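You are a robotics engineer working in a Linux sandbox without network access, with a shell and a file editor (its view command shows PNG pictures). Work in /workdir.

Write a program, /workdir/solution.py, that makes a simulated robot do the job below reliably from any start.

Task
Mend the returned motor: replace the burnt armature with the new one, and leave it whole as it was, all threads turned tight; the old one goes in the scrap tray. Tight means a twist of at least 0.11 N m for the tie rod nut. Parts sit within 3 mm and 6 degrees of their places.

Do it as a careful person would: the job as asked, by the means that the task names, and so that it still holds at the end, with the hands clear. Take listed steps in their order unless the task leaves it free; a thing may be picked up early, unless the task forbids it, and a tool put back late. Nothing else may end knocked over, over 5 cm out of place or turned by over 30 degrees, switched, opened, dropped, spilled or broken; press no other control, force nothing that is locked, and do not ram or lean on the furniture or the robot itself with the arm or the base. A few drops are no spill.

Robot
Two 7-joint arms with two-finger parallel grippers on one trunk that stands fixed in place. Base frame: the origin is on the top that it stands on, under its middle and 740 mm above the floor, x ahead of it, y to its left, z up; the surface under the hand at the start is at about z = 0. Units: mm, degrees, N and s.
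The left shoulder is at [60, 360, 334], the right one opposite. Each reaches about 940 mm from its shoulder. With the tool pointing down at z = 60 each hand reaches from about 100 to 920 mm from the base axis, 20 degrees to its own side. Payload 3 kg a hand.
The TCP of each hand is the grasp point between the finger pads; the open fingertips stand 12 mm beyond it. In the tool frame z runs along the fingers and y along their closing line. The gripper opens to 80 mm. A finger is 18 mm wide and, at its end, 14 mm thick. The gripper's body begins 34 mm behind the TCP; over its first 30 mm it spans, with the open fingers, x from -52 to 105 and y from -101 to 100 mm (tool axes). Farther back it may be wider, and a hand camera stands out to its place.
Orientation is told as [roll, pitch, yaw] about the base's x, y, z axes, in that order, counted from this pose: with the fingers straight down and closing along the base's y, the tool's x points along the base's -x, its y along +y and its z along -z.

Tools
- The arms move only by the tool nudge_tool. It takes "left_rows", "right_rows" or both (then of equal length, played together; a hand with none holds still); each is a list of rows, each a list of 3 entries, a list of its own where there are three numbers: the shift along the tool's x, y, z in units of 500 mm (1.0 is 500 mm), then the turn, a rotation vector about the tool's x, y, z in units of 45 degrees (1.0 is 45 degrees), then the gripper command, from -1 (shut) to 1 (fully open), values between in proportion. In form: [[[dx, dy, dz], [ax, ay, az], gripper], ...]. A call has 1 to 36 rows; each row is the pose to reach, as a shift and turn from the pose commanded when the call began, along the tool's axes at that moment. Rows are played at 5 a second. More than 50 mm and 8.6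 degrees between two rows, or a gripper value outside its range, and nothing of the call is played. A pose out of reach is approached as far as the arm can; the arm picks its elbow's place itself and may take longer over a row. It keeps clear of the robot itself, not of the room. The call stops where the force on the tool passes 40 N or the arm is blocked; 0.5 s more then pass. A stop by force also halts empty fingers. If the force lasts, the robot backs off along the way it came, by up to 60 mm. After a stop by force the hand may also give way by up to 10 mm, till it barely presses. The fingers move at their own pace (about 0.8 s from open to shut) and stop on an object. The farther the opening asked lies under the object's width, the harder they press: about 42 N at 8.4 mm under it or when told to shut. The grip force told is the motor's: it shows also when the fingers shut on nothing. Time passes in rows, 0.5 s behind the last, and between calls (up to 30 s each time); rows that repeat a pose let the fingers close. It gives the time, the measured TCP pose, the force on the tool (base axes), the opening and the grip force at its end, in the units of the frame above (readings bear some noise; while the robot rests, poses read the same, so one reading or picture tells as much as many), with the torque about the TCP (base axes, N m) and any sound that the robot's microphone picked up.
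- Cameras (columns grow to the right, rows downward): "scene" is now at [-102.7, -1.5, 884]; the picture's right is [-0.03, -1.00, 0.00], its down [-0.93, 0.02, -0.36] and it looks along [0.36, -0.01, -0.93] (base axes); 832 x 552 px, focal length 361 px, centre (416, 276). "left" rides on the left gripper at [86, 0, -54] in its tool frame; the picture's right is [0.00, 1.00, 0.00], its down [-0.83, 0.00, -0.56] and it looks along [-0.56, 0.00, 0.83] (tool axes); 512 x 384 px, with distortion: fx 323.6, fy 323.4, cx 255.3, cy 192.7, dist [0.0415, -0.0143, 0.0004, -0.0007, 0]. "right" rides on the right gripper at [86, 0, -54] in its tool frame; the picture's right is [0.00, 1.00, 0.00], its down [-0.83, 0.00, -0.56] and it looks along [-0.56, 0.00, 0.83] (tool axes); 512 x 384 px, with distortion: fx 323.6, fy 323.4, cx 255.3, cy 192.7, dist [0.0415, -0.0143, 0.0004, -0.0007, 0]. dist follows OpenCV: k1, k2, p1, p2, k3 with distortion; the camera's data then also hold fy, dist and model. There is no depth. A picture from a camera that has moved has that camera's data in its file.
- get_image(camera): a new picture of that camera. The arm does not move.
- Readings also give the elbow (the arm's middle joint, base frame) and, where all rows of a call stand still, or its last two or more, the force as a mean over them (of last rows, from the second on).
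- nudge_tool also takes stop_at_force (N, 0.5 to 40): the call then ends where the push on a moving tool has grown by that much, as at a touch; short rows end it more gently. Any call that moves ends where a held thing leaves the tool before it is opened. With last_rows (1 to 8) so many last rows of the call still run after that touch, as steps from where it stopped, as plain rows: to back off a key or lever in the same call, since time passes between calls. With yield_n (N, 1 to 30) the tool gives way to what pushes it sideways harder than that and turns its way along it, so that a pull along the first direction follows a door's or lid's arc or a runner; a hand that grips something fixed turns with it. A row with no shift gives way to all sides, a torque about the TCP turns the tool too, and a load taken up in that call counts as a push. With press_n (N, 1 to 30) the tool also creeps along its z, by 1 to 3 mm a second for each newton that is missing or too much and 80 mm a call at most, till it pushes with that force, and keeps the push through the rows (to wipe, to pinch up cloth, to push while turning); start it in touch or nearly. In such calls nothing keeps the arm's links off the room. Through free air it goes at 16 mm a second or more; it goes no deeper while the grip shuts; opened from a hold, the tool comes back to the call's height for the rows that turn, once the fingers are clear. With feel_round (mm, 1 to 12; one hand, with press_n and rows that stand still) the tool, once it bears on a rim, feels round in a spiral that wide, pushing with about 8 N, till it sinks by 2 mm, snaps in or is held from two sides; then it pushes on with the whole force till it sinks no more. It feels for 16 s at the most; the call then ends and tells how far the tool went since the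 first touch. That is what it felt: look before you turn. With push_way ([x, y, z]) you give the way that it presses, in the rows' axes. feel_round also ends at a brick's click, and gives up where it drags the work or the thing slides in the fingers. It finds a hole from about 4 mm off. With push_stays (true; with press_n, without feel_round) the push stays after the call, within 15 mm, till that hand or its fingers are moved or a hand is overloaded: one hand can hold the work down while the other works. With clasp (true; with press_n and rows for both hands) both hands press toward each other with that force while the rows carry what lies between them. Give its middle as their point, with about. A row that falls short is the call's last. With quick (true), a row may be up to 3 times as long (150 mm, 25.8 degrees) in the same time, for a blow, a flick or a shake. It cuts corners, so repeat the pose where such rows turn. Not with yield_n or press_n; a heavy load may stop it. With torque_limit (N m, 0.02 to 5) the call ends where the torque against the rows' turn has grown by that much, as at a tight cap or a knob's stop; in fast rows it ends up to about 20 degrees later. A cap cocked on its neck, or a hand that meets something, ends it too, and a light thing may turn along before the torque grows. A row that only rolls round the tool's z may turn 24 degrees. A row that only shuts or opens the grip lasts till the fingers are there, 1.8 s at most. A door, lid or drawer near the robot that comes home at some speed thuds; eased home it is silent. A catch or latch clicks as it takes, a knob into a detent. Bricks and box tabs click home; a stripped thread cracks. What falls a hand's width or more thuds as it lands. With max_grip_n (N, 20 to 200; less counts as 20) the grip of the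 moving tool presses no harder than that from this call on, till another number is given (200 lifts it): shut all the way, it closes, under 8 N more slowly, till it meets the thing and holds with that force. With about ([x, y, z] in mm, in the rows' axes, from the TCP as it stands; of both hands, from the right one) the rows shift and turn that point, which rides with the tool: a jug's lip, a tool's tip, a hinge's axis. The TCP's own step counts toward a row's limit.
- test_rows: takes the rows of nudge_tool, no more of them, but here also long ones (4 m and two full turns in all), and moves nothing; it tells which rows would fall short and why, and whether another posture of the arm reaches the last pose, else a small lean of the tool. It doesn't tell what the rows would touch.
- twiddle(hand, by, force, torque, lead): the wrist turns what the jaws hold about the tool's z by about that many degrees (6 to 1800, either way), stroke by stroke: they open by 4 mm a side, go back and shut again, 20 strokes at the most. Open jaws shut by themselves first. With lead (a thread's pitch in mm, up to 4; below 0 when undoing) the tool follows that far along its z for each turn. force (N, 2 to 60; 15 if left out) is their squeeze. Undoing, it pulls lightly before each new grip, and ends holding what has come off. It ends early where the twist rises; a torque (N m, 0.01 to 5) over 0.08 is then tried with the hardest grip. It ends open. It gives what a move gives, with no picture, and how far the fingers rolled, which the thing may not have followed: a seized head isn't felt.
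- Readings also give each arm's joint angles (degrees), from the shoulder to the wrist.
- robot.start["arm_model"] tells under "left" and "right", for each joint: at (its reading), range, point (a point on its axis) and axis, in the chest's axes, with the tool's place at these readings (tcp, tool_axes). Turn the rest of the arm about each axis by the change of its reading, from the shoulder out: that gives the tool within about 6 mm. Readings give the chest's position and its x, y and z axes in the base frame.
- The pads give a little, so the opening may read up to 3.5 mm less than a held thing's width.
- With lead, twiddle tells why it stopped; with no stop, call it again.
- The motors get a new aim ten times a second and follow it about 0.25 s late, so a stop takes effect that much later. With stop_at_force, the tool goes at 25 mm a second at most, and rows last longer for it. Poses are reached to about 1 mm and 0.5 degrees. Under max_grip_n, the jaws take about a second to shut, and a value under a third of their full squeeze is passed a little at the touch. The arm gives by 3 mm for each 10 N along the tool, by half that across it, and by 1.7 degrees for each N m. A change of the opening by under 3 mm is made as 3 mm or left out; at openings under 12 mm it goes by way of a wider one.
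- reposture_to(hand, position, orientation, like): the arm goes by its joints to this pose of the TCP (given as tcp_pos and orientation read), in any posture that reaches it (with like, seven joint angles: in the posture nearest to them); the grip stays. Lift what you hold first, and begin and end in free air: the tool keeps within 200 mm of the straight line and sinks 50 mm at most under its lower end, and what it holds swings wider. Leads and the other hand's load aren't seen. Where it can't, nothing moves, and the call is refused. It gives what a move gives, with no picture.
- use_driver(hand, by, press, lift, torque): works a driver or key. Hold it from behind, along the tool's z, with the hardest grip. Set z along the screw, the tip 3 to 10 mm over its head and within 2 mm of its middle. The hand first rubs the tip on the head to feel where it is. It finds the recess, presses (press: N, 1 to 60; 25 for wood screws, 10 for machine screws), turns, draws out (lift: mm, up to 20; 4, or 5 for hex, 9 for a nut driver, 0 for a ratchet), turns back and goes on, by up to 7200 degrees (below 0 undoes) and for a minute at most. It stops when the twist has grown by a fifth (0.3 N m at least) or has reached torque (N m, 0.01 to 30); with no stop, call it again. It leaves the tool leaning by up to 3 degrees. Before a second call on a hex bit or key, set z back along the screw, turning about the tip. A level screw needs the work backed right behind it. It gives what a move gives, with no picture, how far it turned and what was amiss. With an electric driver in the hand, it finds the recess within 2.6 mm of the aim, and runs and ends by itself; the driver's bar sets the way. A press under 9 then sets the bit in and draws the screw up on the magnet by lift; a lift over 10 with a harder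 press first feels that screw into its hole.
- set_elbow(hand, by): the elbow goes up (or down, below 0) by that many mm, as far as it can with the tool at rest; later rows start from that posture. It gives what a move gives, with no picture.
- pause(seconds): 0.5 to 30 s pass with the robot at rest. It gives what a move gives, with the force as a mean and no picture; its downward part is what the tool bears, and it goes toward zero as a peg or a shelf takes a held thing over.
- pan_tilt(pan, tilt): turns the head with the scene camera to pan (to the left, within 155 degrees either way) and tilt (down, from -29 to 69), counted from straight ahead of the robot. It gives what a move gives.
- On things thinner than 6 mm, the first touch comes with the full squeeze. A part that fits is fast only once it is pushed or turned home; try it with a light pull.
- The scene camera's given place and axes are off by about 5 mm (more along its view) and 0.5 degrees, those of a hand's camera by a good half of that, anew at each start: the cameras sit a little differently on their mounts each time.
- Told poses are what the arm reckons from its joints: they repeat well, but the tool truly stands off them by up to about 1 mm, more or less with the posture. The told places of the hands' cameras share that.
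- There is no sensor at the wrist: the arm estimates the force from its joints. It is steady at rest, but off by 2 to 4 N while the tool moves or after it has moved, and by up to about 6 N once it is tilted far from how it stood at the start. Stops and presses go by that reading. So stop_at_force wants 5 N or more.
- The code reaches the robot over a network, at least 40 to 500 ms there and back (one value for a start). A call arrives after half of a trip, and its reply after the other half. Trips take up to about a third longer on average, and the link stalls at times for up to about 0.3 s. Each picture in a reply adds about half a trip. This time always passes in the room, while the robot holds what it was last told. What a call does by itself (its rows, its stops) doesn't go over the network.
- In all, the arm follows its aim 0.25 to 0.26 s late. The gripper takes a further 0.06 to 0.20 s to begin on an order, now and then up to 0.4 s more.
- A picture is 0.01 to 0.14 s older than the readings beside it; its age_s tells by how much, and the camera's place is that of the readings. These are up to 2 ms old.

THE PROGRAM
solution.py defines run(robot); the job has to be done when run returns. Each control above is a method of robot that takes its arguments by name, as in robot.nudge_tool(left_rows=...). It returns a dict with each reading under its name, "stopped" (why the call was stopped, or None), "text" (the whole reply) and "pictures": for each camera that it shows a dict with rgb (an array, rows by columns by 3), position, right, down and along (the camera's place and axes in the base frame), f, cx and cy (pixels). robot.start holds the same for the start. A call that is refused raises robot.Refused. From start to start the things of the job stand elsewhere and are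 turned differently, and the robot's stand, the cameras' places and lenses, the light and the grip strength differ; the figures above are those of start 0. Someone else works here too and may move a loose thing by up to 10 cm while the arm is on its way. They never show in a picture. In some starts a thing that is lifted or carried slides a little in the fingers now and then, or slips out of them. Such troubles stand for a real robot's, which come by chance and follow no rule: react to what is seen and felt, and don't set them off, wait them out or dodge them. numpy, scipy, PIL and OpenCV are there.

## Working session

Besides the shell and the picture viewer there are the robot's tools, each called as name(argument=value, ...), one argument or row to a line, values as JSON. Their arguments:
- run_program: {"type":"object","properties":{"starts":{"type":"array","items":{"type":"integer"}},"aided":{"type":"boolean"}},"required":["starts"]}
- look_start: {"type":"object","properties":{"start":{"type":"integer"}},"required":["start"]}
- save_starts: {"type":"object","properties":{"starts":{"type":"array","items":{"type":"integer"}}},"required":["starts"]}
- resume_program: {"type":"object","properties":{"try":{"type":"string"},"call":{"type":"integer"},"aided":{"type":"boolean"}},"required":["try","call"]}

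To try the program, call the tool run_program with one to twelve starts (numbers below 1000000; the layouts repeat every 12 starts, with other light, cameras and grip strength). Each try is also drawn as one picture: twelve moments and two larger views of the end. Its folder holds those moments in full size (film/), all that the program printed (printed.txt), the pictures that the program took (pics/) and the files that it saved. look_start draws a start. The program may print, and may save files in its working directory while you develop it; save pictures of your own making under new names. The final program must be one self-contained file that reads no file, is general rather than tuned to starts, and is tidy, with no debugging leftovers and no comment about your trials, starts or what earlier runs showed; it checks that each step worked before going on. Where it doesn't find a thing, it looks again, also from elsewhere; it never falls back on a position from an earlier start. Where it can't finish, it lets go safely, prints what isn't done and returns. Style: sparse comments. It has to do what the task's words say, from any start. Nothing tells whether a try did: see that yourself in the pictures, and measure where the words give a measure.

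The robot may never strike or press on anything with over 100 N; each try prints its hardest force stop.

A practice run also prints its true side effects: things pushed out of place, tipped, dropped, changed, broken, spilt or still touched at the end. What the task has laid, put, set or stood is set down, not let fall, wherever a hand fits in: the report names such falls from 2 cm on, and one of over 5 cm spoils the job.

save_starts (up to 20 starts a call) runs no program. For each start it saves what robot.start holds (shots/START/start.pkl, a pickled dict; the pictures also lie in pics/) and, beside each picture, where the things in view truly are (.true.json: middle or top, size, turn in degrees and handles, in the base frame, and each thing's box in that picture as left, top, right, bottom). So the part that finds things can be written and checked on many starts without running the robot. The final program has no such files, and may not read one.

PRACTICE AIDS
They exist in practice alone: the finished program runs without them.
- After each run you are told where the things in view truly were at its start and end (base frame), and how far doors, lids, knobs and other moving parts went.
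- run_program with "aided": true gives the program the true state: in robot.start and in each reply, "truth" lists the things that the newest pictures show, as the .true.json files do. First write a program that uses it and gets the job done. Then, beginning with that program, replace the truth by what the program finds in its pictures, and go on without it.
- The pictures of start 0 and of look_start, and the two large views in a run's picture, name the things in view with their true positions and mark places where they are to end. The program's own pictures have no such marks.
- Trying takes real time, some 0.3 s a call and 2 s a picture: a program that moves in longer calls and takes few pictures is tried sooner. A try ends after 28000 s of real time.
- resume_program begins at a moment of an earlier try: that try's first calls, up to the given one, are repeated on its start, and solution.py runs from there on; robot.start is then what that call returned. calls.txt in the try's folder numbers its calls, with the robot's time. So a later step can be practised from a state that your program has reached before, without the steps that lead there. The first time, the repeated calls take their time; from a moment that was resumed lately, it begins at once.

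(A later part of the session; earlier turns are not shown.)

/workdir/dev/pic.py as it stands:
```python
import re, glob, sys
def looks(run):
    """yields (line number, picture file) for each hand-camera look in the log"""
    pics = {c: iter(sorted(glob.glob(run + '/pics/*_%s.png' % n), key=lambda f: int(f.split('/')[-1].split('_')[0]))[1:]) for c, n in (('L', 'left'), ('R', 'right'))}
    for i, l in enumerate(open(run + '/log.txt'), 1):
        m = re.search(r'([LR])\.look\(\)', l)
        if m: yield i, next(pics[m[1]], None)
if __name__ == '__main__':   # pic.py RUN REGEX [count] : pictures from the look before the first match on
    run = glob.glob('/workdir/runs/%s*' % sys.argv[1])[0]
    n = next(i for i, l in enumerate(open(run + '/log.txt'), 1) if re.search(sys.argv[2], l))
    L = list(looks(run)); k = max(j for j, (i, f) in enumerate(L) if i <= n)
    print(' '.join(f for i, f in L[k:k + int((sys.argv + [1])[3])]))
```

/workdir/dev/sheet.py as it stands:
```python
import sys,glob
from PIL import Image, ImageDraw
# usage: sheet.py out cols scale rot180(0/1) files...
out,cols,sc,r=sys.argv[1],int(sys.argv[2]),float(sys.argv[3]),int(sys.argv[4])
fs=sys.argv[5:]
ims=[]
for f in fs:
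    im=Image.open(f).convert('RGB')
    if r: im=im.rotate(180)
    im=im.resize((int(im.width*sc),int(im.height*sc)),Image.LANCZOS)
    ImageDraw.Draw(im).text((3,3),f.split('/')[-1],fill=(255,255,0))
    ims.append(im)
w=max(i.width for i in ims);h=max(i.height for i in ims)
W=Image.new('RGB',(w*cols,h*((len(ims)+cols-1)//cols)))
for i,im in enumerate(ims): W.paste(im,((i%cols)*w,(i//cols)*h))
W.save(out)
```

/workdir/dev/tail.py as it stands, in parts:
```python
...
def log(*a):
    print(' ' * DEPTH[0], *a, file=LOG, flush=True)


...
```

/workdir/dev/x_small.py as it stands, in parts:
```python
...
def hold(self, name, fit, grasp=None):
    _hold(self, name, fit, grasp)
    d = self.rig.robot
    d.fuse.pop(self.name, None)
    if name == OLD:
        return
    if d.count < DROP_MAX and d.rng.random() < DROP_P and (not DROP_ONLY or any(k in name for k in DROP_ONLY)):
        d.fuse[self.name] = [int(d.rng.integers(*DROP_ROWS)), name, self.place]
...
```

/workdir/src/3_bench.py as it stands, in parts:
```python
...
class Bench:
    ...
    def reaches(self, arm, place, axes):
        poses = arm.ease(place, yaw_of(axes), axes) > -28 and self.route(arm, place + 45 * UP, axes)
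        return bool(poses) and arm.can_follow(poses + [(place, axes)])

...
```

run_program(
  starts=[156,157,159,160,163,164,166,167],
  aided=true,
)

```text
start 156: the program ran to its end; ended at 3115 s after 1684 calls; force stops 0; side effects: none; picture: runs/046_start156/film.png
truly, at the start (base frame, mm): motor housing middle [210.0, 0.0, 76.0], turned -90.0 degrees; new armature middle [131.0, -195.0, 15.0], turned -110.0 degrees; brush ring middle [210.0, 0.0, 82.0], turned -90.0 degrees; end shield middle [210.0, 0.0, 101.0], turned -90.0 degrees; tie rod nut middle [210.0, 31.0, 122.0], turned -90.0 degrees; tie rod nut middle [210.0, -31.0, 122.0], turned -90.0 degrees; scrap tray top [304.0, 300.0, 4.0], turned -63.0 degrees; returned motor leaflet middle [400.0, -90.0, 133.0], turned -89.0 degrees; parts bin middle [545.0, 520.0, 35.0], turned -90.0 degrees; scrap tray middle [304.0, 300.0, 15.0], turned -63.0 degrees
truly, at the end (base frame, mm): 
The motor is mended and the burnt armature is in the scrap tray.

start 157: the program ran to its end; ended at 2035 s after 1076 calls; force stops 0; side effects: none; picture: runs/046_start157/film.png
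truly, at the start (base frame, mm): motor housing middle [210.0, -150.0, 76.0], turned -90.0 degrees; new armature middle [317.0, -256.0, 15.0], turned 134.0 degrees; brush ring middle [210.0, -150.0, 82.0], turned -90.0 degrees; end shield middle [210.0, -150.0, 101.0], turned -90.0 degrees; tie rod nut middle [210.0, -119.0, 122.0], turned -90.0 degrees; tie rod nut middle [210.0, -181.0, 122.0], turned -90.0 degrees; scrap tray top [251.0, 192.0, 4.0], turned -104.0 degrees; returned motor leaflet middle [504.0, -189.0, 133.0], turned -86.0 degrees; parts bin middle [545.0, -670.0, 35.0], turned -90.0 degrees
truly, at the end (base frame, mm): motor housing middle [210.0, -150.0, 76.0], turned -89.0 degrees; new armature middle [298.0, -40.0, 15.0], turned 90.0 degrees; brush ring middle [196.0, -5.0, 6.0], turned 90.0 degrees; brass spacer middle [352.0, -331.0, 4.0], turned -178.0 degrees; rear bearing middle [351.0, 42.0, 4.0], turned -158.0 degrees; end shield middle [364.0, -140.0, 23.0], turned 73.0 degrees; tie rod nut middle [304.0, -138.0, 7.0], turned 85.0 degrees; tie rod nut middle [267.0, 30.0, 7.0], turned 71.0 degrees; burnt armature middle [253.0, 192.0, 19.0], turned 167.0 degrees; scrap tray top [251.0, 192.0, 4.0], turned -104.0 degrees; scrap tray middle [251.0, 192.0, 15.0], turned -104.0 degrees
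The motor is mended and the burnt armature is in the scrap tray.

start 159: the program ran to its end; ended at 1854 s after 875 calls; force stops 0; side effects: none; picture: runs/046_start159/film.png
truly, at the start (base frame, mm): motor housing middle [210.0, -150.0, 76.0], turned -90.0 degrees; new armature middle [324.0, -341.0, 15.0], turned -110.0 degrees; brush ring middle [210.0, -150.0, 82.0], turned -90.0 degrees; end shield middle [210.0, -150.0, 101.0], turned -90.0 degrees; tie rod nut middle [210.0, -119.0, 122.0], turned -90.0 degrees; tie rod nut middle [210.0, -181.0, 122.0], turned -90.0 degrees; scrap tray top [216.0, 120.0, 4.0], turned -80.0 degrees; returned motor leaflet middle [493.0, -195.0, 133.0], turned -88.0 degrees; parts bin middle [545.0, -670.0, 35.0], turned -90.0 degrees
truly, at the end (base frame, mm): motor housing middle [210.0, -150.0, 76.0], turned -89.0 degrees; brush ring middle [329.0, -66.0, 6.0], turned -180.0 degrees; rear bearing middle [353.0, -138.0, 4.0], turned 168.0 degrees; end shield middle [328.0, -235.0, 14.0], turned 180.0 degrees; tie rod nut middle [305.0, -137.0, 7.0], turned 118.0 degrees; tie rod nut middle [208.0, -30.0, 7.0], turned -140.0 degrees; burnt armature middle [219.0, 120.0, 19.0], turned 10.0 degrees; scrap tray top [216.0, 120.0, 4.0], turned -80.0 degrees; returned motor leaflet middle [493.0, -195.0, 133.0], turned -88.0 degrees; scrap tray middle [216.0, 120.0, 15.0], turned -80.0 degrees
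The motor is mended and the burnt armature is in the scrap tray.

start 160: the program ran to its end; ended at 2418 s after 1006 calls; force stops 0; side effects: none; picture: runs/046_start160/film.png
truly, at the start (base frame, mm): motor housing middle [210.0, -150.0, 76.0], turned -90.0 degrees; new armature middle [95.0, -142.0, 15.0], turned -74.0 degrees; brush ring middle [210.0, -150.0, 82.0], turned -90.0 degrees; end shield middle [210.0, -150.0, 101.0], turned -90.0 degrees; tie rod nut middle [210.0, -119.0, 122.0], turned -90.0 degrees; tie rod nut middle [210.0, -181.0, 122.0], turned -90.0 degrees; scrap tray top [246.0, 179.0, 4.0], turned -76.0 degrees; parts bin middle [545.0, -670.0, 35.0], turned -90.0 degrees; returned motor leaflet middle [461.0, -218.0, 133.0], turned -74.0 degrees
truly, at the end (base frame, mm): motor housing middle [210.0, -150.0, 76.0], turned -90.0 degrees; brush ring middle [196.0, -5.0, 6.0], turned 120.0 degrees; rear bearing middle [330.0, -330.0, 4.0], turned 2.0 degrees; end shield middle [279.0, 29.0, 14.0], turned -60.0 degrees; tie rod nut middle [294.0, -234.0, 7.0], turned -69.0 degrees; tie rod nut middle [172.0, 66.0, 7.0], turned 176.0 degrees; burnt armature middle [238.0, 174.0, 19.0], turned -166.0 degrees; scrap tray top [246.0, 179.0, 4.0], turned -76.0 degrees; scrap tray middle [246.0, 179.0, 15.0], turned -76.0 degrees; returned motor leaflet middle [462.0, -218.0, 133.0], turned -74.0 degrees; parts bin middle [545.0, 370.0, 35.0], turned -90.0 degrees
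The motor is mended and the burnt armature is in the scrap tray.

start 163: the program ran to its end; ended at 3890 s after 2176 calls; force stops 3, the hardest at 40 N; side effects: none; picture: runs/046_start163/film.png
truly, at the start (base frame, mm): motor housing middle [210.0, 50.0, 76.0], turned -90.0 degrees; new armature middle [236.0, -38.0, 15.0], turned -162.0 degrees; brush ring middle [210.0, 50.0, 82.0], turned -90.0 degrees; end shield middle [210.0, 50.0, 101.0], turned -90.0 degrees; tie rod nut middle [210.0, 81.0, 122.0], turned -90.0 degrees; tie rod nut middle [210.0, 19.0, 122.0], turned -90.0 degrees; scrap tray top [321.0, 361.0, 4.0], turned -87.0 degrees; returned motor leaflet middle [457.0, -4.0, 133.0], turned -78.0 degrees; parts bin middle [545.0, 570.0, 35.0], turned -90.0 degrees; scrap tray middle [321.0, 361.0, 15.0], turned -87.0 degrees
truly, at the end (base frame, mm): motor housing middle [210.0, 50.0, 76.0], turned -90.0 degrees; new armature middle [165.0, -130.0, 15.0], turned 179.0 degrees; brush ring middle [460.0, 366.0, 6.0], turned 30.0 degrees; rear bearing middle [304.0, -66.0, 4.0], turned 11.0 degrees; end shield middle [423.0, -330.0, 14.0], turned -60.0 degrees; burnt armature middle [323.0, 362.0, 19.0], turned -17.0 degrees; scrap tray top [321.0, 361.0, 4.0], turned -87.0 degrees; parts bin middle [545.0, -470.0, 35.0], turned -90.0 degrees; returned motor leaflet middle [466.0, -22.0, 133.0], turned -80.0 degrees
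Trouble in "lay the new armature ready": something lies in the way of the armature
The motor is mended and the burnt armature is in the scrap tray.

start 164: the program ran to its end; ended at 2012 s after 956 calls; force stops 0; side effects: none; picture: runs/046_start164/film.png
truly, at the start (base frame, mm): motor housing middle [210.0, -150.0, 76.0], turned -90.0 degrees; new armature middle [276.0, -41.0, 15.0], turned -62.0 degrees; brush ring middle [210.0, -150.0, 82.0], turned -90.0 degrees; end shield middle [210.0, -150.0, 101.0], turned -90.0 degrees; tie rod nut middle [210.0, -119.0, 122.0], turned -90.0 degrees; tie rod nut middle [210.0, -181.0, 122.0], turned -90.0 degrees; scrap tray top [254.0, 181.0, 4.0], turned -68.0 degrees; returned motor leaflet middle [471.0, -270.0, 133.0], turned -78.0 degrees; parts bin middle [545.0, -670.0, 35.0], turned -90.0 degrees; scrap tray middle [254.0, 181.0, 15.0], turned -68.0 degrees; parts bin middle [545.0, 370.0, 35.0], turned -90.0 degrees
truly, at the end (base frame, mm): 
Trouble in "take off the spacer": the spacer slipped out of the left hand
The motor is mended and the burnt armature is in the scrap tray.

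start 166: the program ran to its end; ended at 2082 s after 1172 calls; force stops 0; side effects: none; picture: runs/046_start166/film.png
truly, at the start (base frame, mm): motor housing middle [210.0, -150.0, 76.0], turned -90.0 degrees; new armature middle [99.0, -171.0, 15.0], turned 165.0 degrees; brush ring middle [210.0, -150.0, 82.0], turned -90.0 degrees; end shield middle [210.0, -150.0, 101.0], turned -90.0 degrees; tie rod nut middle [210.0, -119.0, 122.0], turned -90.0 degrees; tie rod nut middle [210.0, -181.0, 122.0], turned -90.0 degrees; scrap tray top [203.0, 109.0, 4.0], turned -98.0 degrees; returned motor leaflet middle [447.0, -253.0, 133.0], turned -96.0 degrees
truly, at the end (base frame, mm): motor housing middle [210.0, -149.0, 76.0], turned -90.0 degrees; new armature middle [346.0, 83.0, 15.0], turned 149.0 degrees; brush ring middle [299.0, -50.0, 22.0], turned -26.0 degrees; brass spacer middle [412.0, 137.0, 4.0], turned 33.0 degrees; rear bearing middle [448.0, 89.0, 4.0], turned 152.0 degrees; end shield middle [352.0, 186.0, 14.0], turned -30.0 degrees; tie rod nut middle [208.0, -30.0, 7.0], turned -152.0 degrees; tie rod nut middle [304.0, -235.0, 7.0], turned -45.0 degrees; burnt armature middle [203.0, 109.0, 19.0], turned -89.0 degrees; scrap tray top [203.0, 109.0, 4.0], turned -98.0 degrees; scrap tray middle [203.0, 109.0, 15.0], turned -98.0 degrees; parts bin middle [545.0, 370.0, 35.0], turned -90.0 degrees; returned motor leaflet middle [447.0, -253.0, 133.0], turned -96.0 degrees
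The motor is mended and the burnt armature is in the scrap tray.

start 167: the program ran to its end; ended at 1650 s after 853 calls; force stops 0; side effects: none; picture: runs/046_start167/film.png
truly, at the start (base frame, mm): motor housing middle [210.0, -50.0, 76.0], turned -90.0 degrees; new armature middle [299.0, -141.0, 15.0], turned 100.0 degrees; brush ring middle [210.0, -50.0, 82.0], turned -90.0 degrees; end shield middle [210.0, -50.0, 101.0], turned -90.0 degrees; tie rod nut middle [210.0, -19.0, 122.0], turned -90.0 degrees; tie rod nut middle [210.0, -81.0, 122.0], turned -90.0 degrees; scrap tray top [135.0, 157.0, 4.0], turned -77.0 degrees; returned motor leaflet middle [522.0, 32.0, 133.0], turned -89.0 degrees; parts bin middle [545.0, 470.0, 35.0], turned -90.0 degrees
truly, at the end (base frame, mm): 
Trouble in "take off the shield": the left hand was stopped: stopped in row 4 (left hand): the held thing left the tool; the commanded pose is now the measured one
Trouble in "take off the shield": the shield slipped out of the left hand
The motor is mended and the burnt armature is in the scrap tray.
```

```bash
cd /workdir; for r in runs/046_*; do echo "== $r"; awk '/==== STEP 10/{p=1} p' $r/log.txt | grep "#### \(DROP\|OK\|LOST\|TROUBLE\|SLIP\)\|truth \(rear\|brass\|brush\|end sh\|returned\)" | awk '/DROP/{d=1; name=$3; printf "\n%s %s %s %s %s", $3, $5,$6,$7,$8; next} /truth/{ if(d && index($0,name)){sub(/.*truth [a-z ]*/,""); printf " -> %s", $0; d=0}; next} /TROUBLE/{ if(!/slipped/) {sub(/.*TROUBLE [a-z]* /,""); printf " | %s", substr($0,1,34)}; next} /OK/{printf " OK%s", $5} /LOST/{printf " LOST"}' | sed 's/\.0//g; s/  */ /g'; echo; done
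```

```text
== runs/046_start156
 | the bearing does not stay upright | the bearing does not stay upright | the bearing does not stay upright | the bearing does not stay upright LOST
spacer [157. -93. 170.] gap -> [128, -129, 6] yaw 180 tilt 90 OK1
spacer [ 135. -126. 100.] -> [120, -131, 4] yaw 180 tilt 180 OK1
ring [210. -34. 169.] gap OK1
shield [388. 462. 229.] gap | lost | lost | lost | lost | lost LOST
== runs/046_start157

bearing [312. -4. 168.] gap -> [316, 8, 4] yaw -38 tilt 0 OK1
bearing [408. 134. 169.] gap -> [420, 163, 4] yaw -128 tilt 0 OK1
bearing [323. 26. 168.] gap -> [329, 41, 4] yaw -158 tilt 0 OK1
spacer [208. 77. 123.] gap -> [208, 75, 4] yaw -119 tilt 0 OK1
spacer [408. 134. 170.] gap -> [413, 149, 4] yaw -179 tilt 0 OK1
ring [202. -42. 169.] gap -> [196, -16, 6] yaw -90 tilt 0 OK1
shield [ 256. -188. 177.] -> [364, -140, 23] yaw 73 tilt 90 | lost | lost | lost | lost | lost LOST
== runs/046_start159

bearing [255. -55. 168.] gap -> [277, -44, 4] yaw 178 tilt 180 OK1
bearing [401. 169. 169.] gap -> [405, 187, 4] yaw 28 tilt 180 OK1
bearing [425. 94. 193.] gap -> [501, 81, 4] yaw 168 tilt 0 OK1
spacer [297. -50. 169.] gap -> [301, -42, 4] yaw -43 tilt 0 OK1
spacer [293. -6. 100.] gap -> [291, -4, 4] yaw -81 tilt 0 OK1
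ring [340. -65. 123.] gap -> [339, -65, 6] yaw -17 tilt 0 OK1
shield [ 329. -233. 154.] -> [328, -234, 14] yaw 7 tilt 0 OK1
shield [ 286. -208. 176.] -> [328, -234, 14] yaw -167 tilt 0 OK1
== runs/046_start160

bearing [ 327. -331. 168.] -> [334, -348, 4] yaw 2 tilt 0 OK1
bearing [ 329. -330. 124.] -> [330, -331, 4] yaw 3 tilt 0 OK1
bearing [ 328. -330. 168.] -> [328, -331, 4] yaw 3 tilt 0 OK1
spacer [441. 98. 270.] gap -> [446, 110, 4] yaw -21 tilt 0 OK1
spacer [459. 151. 175.] gap -> [455, 151, 4] yaw -174 tilt 0 OK1
ring [205. -50. 169.] gap -> [203, -31, 6] yaw -59 tilt 0 OK1
shield [284. -3. 177.] gap -> [266, 25, 14] yaw -36 tilt 180 OK1
shield [280. 30. 154.] gap -> [293, -82, 14] yaw 73 tilt 180 OK1
== runs/046_start163

bearing [298. -58. 169.] gap -> [301, -61, 4] yaw 2 tilt 0 | the hand met something beside the | the hand met something beside the | the hand met something beside the | the bearing does not stay upright | the bearing does not stay upright LOST
spacer [220. -39. 170.] gap -> [227, -51, 4] yaw 144 tilt 0 OK1
spacer [220. -78. 124.] gap -> [220, -80, 4] yaw -97 tilt 0 OK1
ring [454. 364. 150.] gap -> [452, 366, 6] yaw -119 tilt 0 OK1 | the shield does not stay upright | the shield does not stay upright | the shield does not stay upright | the shield does not stay upright | the shield does not stay upright | the shield does not stay upright LOST
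== runs/046_start164

bearing [ 248. -117. 169.] -> [284, -81, 4] yaw 167 tilt 0 OK1
bearing [460. 102. 122.] gap -> [460, 103, 4] yaw 138 tilt 0 OK1
bearing [460. 103. 194.] gap -> [468, 115, 4] yaw 94 tilt 0 OK1
spacer [189. -61. 170.] gap -> [231, -91, 12] yaw -155 tilt 180 | the right hand has no room at the | the right hand has no room at the | the right hand has no room at the | the right hand has no room at the | the right hand has no room at the LOST
ring [345. -19. 169.] gap -> [329, -18, 11] yaw -142 tilt 180 OK1
shield [388. 99. 202.] gap -> [370, 112, 20] yaw 27 tilt 162 OK3
shield [399. 175. 177.] gap OK1
== runs/046_start166

bearing [387. 6. 169.] gap -> [397, 21, 4] yaw -164 tilt 0 OK1
bearing [405. 15. 194.] gap -> [416, 31, 4] yaw 143 tilt 0 OK1
bearing [405. 14. 194.] gap -> [414, 31, 4] yaw 151 tilt 0 OK1
spacer [287. 15. 169.] gap -> [287, 24, 4] yaw 33 tilt 0 OK1
spacer [409. 124. 170.] gap -> [413, 138, 4] yaw 32 tilt 0 OK1
ring [309. -32. 123.] gap -> [299, -50, 22] yaw -26 tilt 90 | lost | the left hand closed to 0 mm on a | the left hand closed to 0 mm on a | the left hand closed to 0 mm on a | the hand met something beside the LOST
shield [340. 184. 154.] gap -> [374, 175, 14] yaw -86 tilt 0 OK3
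shield [354. 133. 177.] gap -> [353, 145, 14] yaw 6 tilt 0 OK2
== runs/046_start167

bearing [268. 66. 122.] gap -> [270, 65, 4] yaw -78 tilt 0 OK1
bearing [ 387. -293. 168.] -> [405, -334, 4] yaw -112 tilt 180 OK2
bearing [ 261. -132. 169.] | the hand met something beside the | the hand met something beside the | the hand met something beside the | the hand met something beside the | the hand met something beside the LOST
spacer [293. 42. 169.] gap OK1
spacer [263. 3. 170.] gap OK1
ring [279. 150. 100.] gap OK1 | the left hand closed to 45 mm on a | the left hand closed to 45 mm on a | the left hand closed to 45 mm on a | the left hand closed to 45 mm on a | the left hand closed to 45 mm on a | the left hand closed to 45 mm on a LOST
```

```bash
cd /workdir && cat > dev/c.sh <<'E'
#!/bin/bash
# usage: c.sh RUN FROMREGEX NLINES [width] : compact log from first match
f=$(ls -d /workdir/runs/$1* | head -1)/log.txt
awk -v r="$2" '$0 ~ r {p=1} p' $f | grep -v "odd #\|reaches(\|> measure\|> examine\|> confirm\|\.hold(\|STOP.*as much as\|> spot_for\|free_hands\|> recover\|< find\|< pick\|> pick\|< measure\|> look_over\|> take\|> set_down\|!! \(pick\|fetch\|fit\|find\|examine\|take\)(" | sed 's/ -> None//; s/ e\[[^]]*\]//; s/ T[-0-9.]* / /; s/<bound[^)]*)/)/; s/<function[^>]*>[^>]*>[^>]*>//; s/<generator[^>]*>//; s/  */ /g; s/\[ /[/g; s/\.0\b//g; s/ F\[[^]]*\]//' | head -${3:-50} | cut -c1-${4:-160}
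E
chmod +x dev/c.sh; dev/c.sh 046_start156 "STEP 10" 42
```

```text
 ==== STEP 10 cycles after call 310 t 723.6
 > fetch(bearing)
 > find(bearing)
 R.look() -> | #313 t728 p[196.3 113.2 122.4] ypr[-150.9 0.5 0.2] gap 45.2/0 j[26 45 -25 -116]
 locate(BEARING Fit(8.75 [196. 114. 0.] 270) 14) -> Fit(0.92 [193.63 119.01 0. ] 270) 
 R.look() -> | #316 t734 p[196. 113.8 122.8] ypr[29.2 0.2 -0.1] gap 45.2/0 j[47 25 -11 53]
 locate(BEARING Fit(0.92 [193.63 119.01 0. ] 270) 14) -> Fit(0.78 [194.33 116.92 0. ] 270) 
 < examine -> Fit(0.78 [193.98 117.97 0. ] 270) 
 best_grasp(R [720] bearing) -> Grasp([0. 0. 13.5] [19. 35. 336. 0. 0. 0.]) 
 R.look() -> | #322 t744 p[193.9 117.5 59. ] ypr[-113.9 0.1 0.1] gap 35.2/0 j[20 48 -52 -135]
 R.feel([193.98 117.97 13.5 ]) -> False | #323 t749 p[194.1 118.4 13.8] ypr[-114. 0.1 0.1] gap 35.2/0 j[26 40 -59 -130]
 R.close_on(19 7 6.00) | #324 t751 p[194. 118.4 13.8] ypr[-114. 0.2 0.1] gap 17.7/36 j[26 40 -59 -130]
 > park(R None)
 < spot_for -> Fit(7.29 [196. 114. 0.] 270) 
 R.feel([196. 114. 13.]) -> False | #330 t760 p[196.1 113.9 13.9] ypr[-114. 0.2 0.2] gap 17.7/36 j[26 40 -59 -130]
 R.release(33.70) | #331 t761 p[196.1 113.9 13.8] ypr[-114. 0.1 0.2] gap 33.7/0 j[26 40 -59 -130]
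 > find(bearing)
 R.look() -> | #335 t765 p[196.1 114.4 123.4] ypr[-151. 0.3 0.3] gap 33.7/0 j[16 55 -33 -111]
 truth rear bearing [196, 115, 4] yaw -91 tilt 0
 locate(BEARING Fit(7.29 [196. 114. 0.] 270) 14) -> Fit(0.90 [195.59 114.88 0. ] 270) 
 R.look() -> | #338 t771 p[196.4 114.2 123.1] ypr[28.7 0.3 0.2] gap 33.7/0 j[46 25 -11 53]
 locate(BEARING Fit(0.90 [195.59 114.88 0. ] 270) 14) -> Fit(0.81 [196.05 113.09 0. ] 270) 
 < examine -> Fit(0.81 [195.82 113.99 0. ] 270) 
 best_grasp(R [720] bearing) -> Grasp([0. 0. 13.5] [19. 35. 336. 0. 0. 0.]) 
 R.look() -> | #344 t781 p[195.8 114.6 58.5] ypr[-113.9 -0.1 0.1] gap 33.7/0 j[20 48 -52 -135]
 R.feel([195.82 113.99 13.5 ]) -> False | #345 t786 p[196. 114.2 14.1] ypr[-113.9 0. 0. ] gap 33.7/0 j[25 41 -59 -131]
 R.close_on(19 7 6.00) | #346 t787 p[196. 114.3 14.1] ypr[-113.9 0. 0.1] gap 17.7/36 j[25 41 -59 -131]
 > park(R None)
 < spot_for -> Fit(7.29 [196. 114. 0.] 270) 
 R.feel([196. 114. 13.]) -> False | #352 t797 p[196.2 113.9 14.1] ypr[-113.9 0. 0.1] gap 17.7/36 j[25 41 -59 -131]
 R.release(33.70) | #353 t798 p[196.2 114.2 13. ] ypr[-113.9 0. 0.1] gap 33.7/0 j[25 40 -59 -131]
 > find(bearing)
 R.look() -> | #357 t802 p[196. 114.1 123.1] ypr[-151.2 0.1 -0.1] gap 33.7/0 j[16 54 -32 -111]
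 truth rear bearing [196, 114, 4] yaw -91 tilt 0
 locate(BEARING Fit(7.29 [196. 114. 0.] 270) 14) -> Fit(0.91 [195.27 114.66 0. ] 270) 
 R.look() -> | #360 t808 p[196.3 114. 123.1] ypr[28.9 0.3 0.1] gap 33.7/0 j[47 25 -11 52]
 locate(BEARING Fit(0.91 [195.27 114.66 0. ] 270) 14) -> Fit(0.81 [195.69 112.65 0. ] 270) 
 < examine -> Fit(0.81 [195.48 113.65 0. ] 270) 
 best_grasp(R [720] bearing) -> Grasp([0. 0. 13.5] [19. 35. 336. 0. 0. 0.]) 
 R.look() -> | #366 t817 p[195.8 113.6 58. ] ypr[-114.1 0. 0.3] gap 33.7/0 j[20 47 -52 -135]
 R.feel([195.48 113.65 13.5 ]) -> False | #367 t823 p[195.8 113.5 13.1] ypr[-114.1 0. 0.3] gap 33.7/0 j[26 40 -59 -130]
 R.close_on(19 7 6.00) | #368 t824 p[195.7 113.6 13.2] ypr[-114.1 0. 0.3] gap 17.7/36 j[26 40 -59 -130]
```

```bash
cd /workdir && dev/c.sh 046_start163 "STEP 1 " 34; echo ....; dev/c.sh 046_start163 "#### DROP" 40
```

```text
 ==== STEP 1 lay the new armature ready after call 21 t 32.7
 > plan_bench()
 > lay_ready(armature)
 > find(armature)
 L.look() -> | #24 t37 p[230.5 -40.2 161.3] ypr[157.9 1.8 -0.1] gap 79.9/0 j[78 -11 -3 -132]
 locate(ARMATURE Fit(0.68 [230.29 -40.25 0. ] 21.7) 14) -> Fit(0.71 [229.74 -40.18 0. ] 17.8) 
 L.look() -> | #27 t43 p[230. -40. 161.5] ypr[-21.7 2. -0.1] gap 79.9/0 j[64 2 2 42]
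 locate(ARMATURE Fit(0.71 [229.74 -40.18 0. ] 17.8) 14) -> Fit(0.81 [230.29 -40.06 0. ] 18.1) 
 < examine -> Fit(0.71 [230.02 -40.12 0. ] 18) 
 best_grasp(L [248] armature) -> Grasp([-36. 0. 19.] [5. 38. 200. 15. 0. 13.]) 
 L.look() -> | #34 t54 p[195.8 -51.2 64. ] ypr[-141.7 15. 0.1] gap 37.6/0 j[74 -1 -29 -41]
 L.feel([195.77 -51.22 19. ]) -> True | #35 t60 p[195.7 -51.5 19.8] ypr[-141.9 15. 0.2] gap 37.6/0 j[75 -2 -34 -36]
 L.close_on(5 3.50 16.00) | #37 t61 p[195.8 -51.9 22.9] ypr[-142. 15.1 0.2] gap 4/40 j[75 -2 -34 -36]
 > park(L)
 < spot_for -> Fit(8.86 [328. -294. 0.] 210) 
 L.feel([359.18 -276. 17. ]) -> True | #43 t74 p[359.4 -275.9 28.1] ypr[30. 15. 0.] gap 4/40 j[69 -9 32 70]
 !! set_down(L Fit(8.86 [328. -294. 0.] 210) Grasp([-36. 0. 19.] [5. 38. 180. 15. 0. 13.])) something lies in the way of the armature 
 !! park(L) something lies in the way of the armature 
 !! lay_ready(armature) something lies in the way of the armature 
 !! plan_bench() something lies in the way of the armature 
 > park(L)
 < spot_for -> Fit(5.83 [172. -126. 0.] 270) 
 L.feel([172. -90. 17.]) -> True | #52 t113 p[172.8 -89.9 26.1] ypr[89.5 15.4 0.2] gap 4.3/40 j[66 -2 -57 -148]
 L.release(20.30) | #53 t114 p[172.8 -90. 26.3] ypr[90. 14.9 0.2] gap 20.5/0 j[64 0 -57 -148]
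 ==== STEP 1 lay the new armature ready after call 54 t 115.7
 > plan_bench()
 L.reposture([270. -60. 330.]) | #58 t132 p[269.8 -60.2 330.3] ypr[-108.3 0.2 -0. ] gap 20.5/0 j[61 1 0 -45]
 < spot_for -> Fit(-0.07 [460. 366. 0.] 330) 
 < spot_for -> Fit(-2.29 [424. -330. 0.] 300) 
 ==== STEP 2 take off the first nut after call 62 t 131.8
 > probe(first nut)
 > touch([210.38 80.75 160. ] -90.30 0 123.20 7.00)
 L.feel([210.38 80.75 135.3 ] 7.00 1.50) -> True | #66 t140 p[210.9 80.2 141.4] ypr[-90.4 -0.2 -0.1] gap 0/28 j[58 4 3 -31]
 < touch -> 129.30 
....
 #### DROP bearing left [298. -58. 169.] gap 0
 #### TROUBLE bearing the bearing slipped out of the left hand
 > find(bearing )
 L.look() -> | #343 t787 p[351.2 -77.3 245.1] ypr[-20.3 25.1 0. ] gap 0/31 j[84 -35 21 19]
 truth rear bearing [301, -61, 4] yaw 2 tilt 0
 search(BEARING [298.1 -58. 0. ] 200 ) -> Fit(0.96 [301.33 -60.75 0. ] 0) 
 L.look() -> | #346 t791 p[291.7 -115.8 75.2] ypr[-100. 25. -0.3] gap 0/31 j[88 -21 -1 -31]
 search(BEARING [301.33 -60.75 0. ] 110 ) -> Fit(0.94 [302.03 -61.15 0. ] 0) 
 trace(LYING_BEARING [302.03 -61.15 0. ]) -> Fit(0.33 [301.41 -61.21 0. ] 155.5) 
 < look_over -> Fit(0.94 [302.03 -61.15 0. ] 0) {'bearing': 'unclear'}
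 L.look() -> | #349 t795 p[302. -60.4 108.1] ypr[-15. 0.1 0.1] gap 0/31 j[96 -34 19 31]
 locate(BEARING Fit(0.94 [302.03 -61.15 0. ] 0) 14) -> Fit(0.84 [301.25 -61.8 0. ] 0) 
 L.look() -> | #352 t802 p[302.3 -61.6 107.8] ypr[165. -0.1 0.2] gap 0/31 j[72 -11 6 -139]
 locate(BEARING Fit(0.84 [301.25 -61.8 0. ] 0) 14) -> Fit(0.80 [301.41 -61.49 0. ] 0) 
 < examine -> Fit(0.80 [301.33 -61.65 0. ] 0) 
 > fetch(bearing)
 > find(bearing)
 L.look() -> | #355 t803 p[301.3 -61.8 123.3] ypr[165. 0. 0.2] gap 0/31 j[72 -12 5 -138]
 locate(BEARING Fit(0.80 [301.33 -61.65 0. ] 0) 14) -> Fit(0.83 [301.36 -61.92 0. ] 0) 
 L.look() -> | #358 t809 p[301.8 -61.7 122.8] ypr[-15. 0.1 -0.2] gap 0/31 j[101 -39 19 31]
 locate(BEARING Fit(0.83 [301.36 -61.92 0. ] 0) 14) -> Fit(0.90 [301.14 -61.55 0. ] 0) 
 < examine -> Fit(0.83 [301.25 -61.74 0. ] 0) 
 best_grasp(L [720] bearing) -> Grasp([0. 0. 13.5] [19. 35. 0. 0. 0. 0.]) 
 L.look() -> | #364 t813 p[301.1 -61.9 58.3] ypr[-0.1 0.2 -0.2] gap 35/0 j[96 -31 34 35]
 L.feel([301.25 -61.74 13.5 ]) -> True | #365 t818 p[301.6 -61.5 26.5] ypr[-0.1 0.2 -0.1] gap 35/0 j[92 -26 39 32]
 #### TROUBLE bearing the hand met something beside the bearing
 > fetch(bearing)
 > find(bearing)
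 L.reposture([270. -60. 330.]) | #370 t828 p[270.1 -59.9 330.1] ypr[-108.3 -0.2 0. ] gap 35/0 j[62 1 0 -45]
 L.look() -> | #373 t831 p[292. -116.1 74.1] ypr[-100.3 25.1 -0.3] gap 35/0 j[65 2 -17 -20]
 search(BEARING [301.25 -61.74 0. ] 110 ) -> Fit(0.95 [301.85 -61.41 0. ] 0) 
 trace(LYING_BEARING [301.85 -61.41 0. ]) -> Fit(0.33 [301.46 -61.44 0. ] 156.5) 
 < look_over -> Fit(0.95 [301.85 -61.41 0. ] 0) {'bearing': 'unclear'}
 L.look() -> | #376 t835 p[301.4 -61.3 123.4] ypr[-14.9 0. 0.3] gap 35/0 j[64 -4 1 44]
 locate(BEARING Fit(0.95 [301.85 -61.41 0. ] 0) 14) -> Fit(0.89 [301.82 -61.52 0. ] 0) 
 L.look() -> | #379 t841 p[302. -61.2 123.1] ypr[164.3 0.1 0. ] gap 35/0 j[39 19 -8 -129]
 locate(BEARING Fit(0.89 [301.82 -61.52 0. ] 0) 14) -> Fit(0.83 [301.5 -61.7 0. ] 0) 
 < examine -> Fit(0.83 [301.66 -61.61 0. ] 0) 
 best_grasp(L [720] bearing) -> Grasp([0. 0. 13.5] [19. 35. 24. 0. 0. 0.]) 
 L.look() -> | #385 t850 p[302.2 -61.5 58.4] ypr[23.8 0.1 0. ] gap 35/0 j[69 -8 9 77]
```

```bash
cd /workdir && dev/c.sh 046_start167 "STEP 4 " 60 150 | grep -v "locate\|look()"; echo ...; dev/c.sh 046_start167 "#### OK ring" 24 150; grep -h "truth end shield" runs/046_start156/log.txt | tail -2; grep -h "truth rear" runs/046_start167/log.txt | tail -3;  python dev/sheet.py /tmp/s.png 3 1 0 $(python dev/pic.py 046_start163 "trace.LYING_BEARING" 1) $(python dev/pic.py 046_start167 "TROUBLE bearing the hand met" 2) $(python dev/pic.py 046_start156 "DROP shield" 4 | cut -d' ' -f2-)
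```

```text
 ==== STEP 4 take off the shield after call 133 t 284.9
 > probe(shield)
 > touch([210.72 -49.86 175. ] -90.01 24 109.20 7.00)
 L.feel([210.72 -49.86 121.3 ] 7.00 1.50) -> True | #137 t298 p[211.1 -50.3 127.1] ypr[-90.1 0.2 0.1] gap 24/0 j[44 24 -4 -16]
 < touch -> 115.00 
 < probe -> 88.00 
 > grip_at([210.72 -49.86 110. ] -90.01 59)
 L.feel([210.72 -49.86 110. ]) -> False | #142 t307 p[210.5 -49.7 110. ] ypr[-90.1 0.2 0.1] gap 59/0 j[44 23 -8 -14]
 < grip_at -> L 
 L.close_on(45) | #143 t309 p[210.5 -49.7 110.1] ypr[-90.1 0.2 0.1] gap 44.5/35 j[44 23 -8 -14]
 > park(L)
 < spot_for -> Fit(12.10 [280. 90. 0.] 240) 
 STOP #148 nudge_tool stopped in row 4 (left hand): the held thing left the tool; the commanded pose is now the measured one
 #### SLIP shield [241.1 -6.1 176.9] None [10.1 -920.3 399.5] 314.8
 !! set_down(L Fit(12.10 [280. 90. 0.] 240) Grasp([0. 0. 22.] [45. 61. 0. 0. 0. 0.])) the left hand was stopped: stopped in row 4 (left hand): the hel
 !! park(L) the left hand was stopped: stopped in row 4 (left hand): the held thing left the tool; the commanded pose is now the measured one 
 !! take_off(shield) the left hand was stopped: stopped in row 4 (left hand): the held thing left the tool; the commanded pose is now the measured one
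 > park(L)
 < spot_for -> Fit(12.10 [280. 90. 0.] 240) 
 !! set_down(L Fit(12.10 [280. 90. 0.] 240) Grasp([0. 0. 22.] [45. 61. 0. 0. 0. 0.])) the shield slipped out of the left hand 
 !! park(L) the shield slipped out of the left hand 
 !! recover() the shield slipped out of the left hand 
 > find(shield )
 truth motor housing [210, -50, 76] yaw -89 tilt 0
 truth brush ring [210, -51, 82] yaw -89 tilt 0
 truth rear bearing [210, -50, 106] yaw -89 tilt 0
 truth end shield [400, -37, 14] yaw -104 tilt 180
 truth tie rod nut [341, 42, 7] yaw -79 tilt 0
 truth tie rod nut [365, -198, 7] yaw -63 tilt 0
 truth burnt armature [210, -50, 64] yaw -89 tilt 0
 search(SHIELD [241.1 -6.1 0. ] 200 ) -> Fit(0.58 [391.88 -35.31 0. ] 77.2) 
 search(SHIELD [391.88 -35.31 0. ] 110 ) -> Fit(0.72 [401.11 -35.72 0. ] 72.6) 
 < look_over -> Fit(0.72 [401.11 -35.72 0. ] 72.6) {'shield': 'unclear'}
 search(SHIELD [401.11 -35.72 0. ] 14) -> Fit(0.51 [400.08 -36.32 0. ] 56.2) 
 search(SHIELD [400.12 -36.27 0. ] 14) -> Fit(0.46 [401.06 -36.97 0. ] 56.2) 
 search(SHIELD [401.11 -35.72 0. ] 14) -> Fit(0.45 [401.16 -37.06 0. ] 56.3) 
 < examine -> Fit(0.72 [401.11 -35.72 0. ] 72.6) {'shield': 'upturned'}
 ==== STEP 4 take off the shield after call 166 t 340.3
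 ==== STEP 5 take out the old armature after call 166 t 340.3
 > hand_over_old()
 > probe(bearing)
 > touch([210.72 -49.86 160. ] -90.01 8 103.20 7.00)
 L.feel([210.72 -49.86 115.3 ] 7.00 1.50) -> True | #170 t353 p[210.9 -50.1 121.1] ypr[-89.9 0. 0. ] gap 8/0 j[23 44 -12 -11]
 < touch -> 109.00 {'shield': 'upturned'}
 < probe -> 102.00 {'shield': 'upturned'}
 > grip_at([210.72 -49.86 107.5 ] -90.01 33)
 L.feel([210.72 -49.86 107.5 ]) -> False | #175 t361 p[210.9 -49.2 107.1] ypr[-90.3 0.1 -0.1] gap 33/0 j[24 42 -17 -8]
 < grip_at -> L {'shield': 'upturned'}
 L.close_on(19) | #176 t362 p[210.9 -49.2 107.3] ypr[-90.3 0.1 0. ] gap 17.5/35 j[24 41 -17 -7]
 > present()
 R.reposture([400. -460. 380.] -90) | #182 t377 p[399.6 -460.1 380.4] ypr[-89.8 -0. 0.2] gap 52/0 j[-16 0 0 73]
...
 #### OK ring 0 1
 > fetch(shield)
 > find(shield)
 L.look() -> | #739 t1431 p[358.3 -70.5 135.9] ypr[-140.3 24.9 0. ] gap 60/0 j[94 -34 -20 -62]
 search(SHIELD [401.11 -35.72 0. ] 110 ) -> Fit(0.73 [401.27 -36.54 0. ] 73.9) 
 < look_over -> Fit(0.73 [401.27 -36.54 0. ] 73.9) {'shield': 'unclear', 'bearing': 'unclear'}
 L.look() -> | #742 t1435 p[400.4 -37.1 128.1] ypr[175.5 0. 0.1] gap 60/0 j[63 -13 7 -140]
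 search(SHIELD [401.27 -36.54 0. ] 14) -> Fit(0.42 [401.27 -37.37 0. ] 55.9) 
 locate(SHIELD Fit(0.73 [401.27 -36.54 0. ] 73.9) 14) -> Fit(0.43 [401.29 -37.47 0. ] 56.3) 
 L.look() -> | #743 t1435 p[400.4 -37.1 128.1] ypr[175.5 0. 0.1] gap 60/0 j[63 -13 7 -140]
 locate(UPTURNED_SHIELD Fit(0.73 [401.27 -36.54 0. ] 73.9) 14) -> Fit(0.78 [400.36 -36.93 0. ] 76.5) 
 search(SHIELD [401.27 -36.54 0. ] 14) -> Fit(0.42 [401.13 -37.1 0. ] 55.1) 
 locate(SHIELD Fit(0.73 [401.27 -36.54 0. ] 73.9) 14) -> Fit(0.43 [401.33 -37.53 0. ] 56.6) 
 < examine -> Fit(0.73 [401.27 -36.54 0. ] 73.9) {'shield': 'upturned', 'bearing': 'unclear'}
 > turn_over(shield)
 !! best_grasp(L (Grasp([0. 0. 20.] [44. 58. 90. 0. 0. 0.]) Grasp([0. 0. 20.] [44. 58. 270. 0. 0. 0.])) shield) the left hand has no room at the shiel
 !! turn_over(shield) the left hand has no room at the shield 
 best_grasp(L [384] shield) -> Grasp([0. 0. 23.67] [74. 80. 270. -20. 0. 30.67]) 
 L.feel([401.27 -36.54 23.67]) -> False | #749 t1450 p[400.7 -36.6 24.4] ypr[-16.4 -19.8 0. ] gap 80/0 j[79 -21 25 20]
 !! L.close_on(74.00 7 6.00) the left hand closed to 45 mm on a thing of 74 mm | #750 t1452 p[400.7 -36.5 24.4] ypr[-16.4 -19.8 0. ] gap 45.2/35 j[79 
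 #### TROUBLE shield the left hand closed to 45 mm on a thing of 74 mm
 > fetch(shield)
 > find(shield)
 L.reposture([270. -60. 330.]) | #755 t1465 p[269.8 -60.1 330.5] ypr[-108.2 0. 0.1] gap 51.2/0 j[61 1 0 -45]
        truth end shield [210.0, 0.0, 101.0] yaw -90.0 tilt 0
          truth end shield [389.0, 462.0, 14.0] yaw 0.0 tilt 0
         truth rear bearing [270.0, 65.0, 4.0] yaw -78.0 tilt 0
           truth rear bearing [400.0, -307.0, 4.0] yaw 131.0 tilt 0
         truth rear bearing [405.0, -334.0, 4.0] yaw -112.0 tilt 180
```

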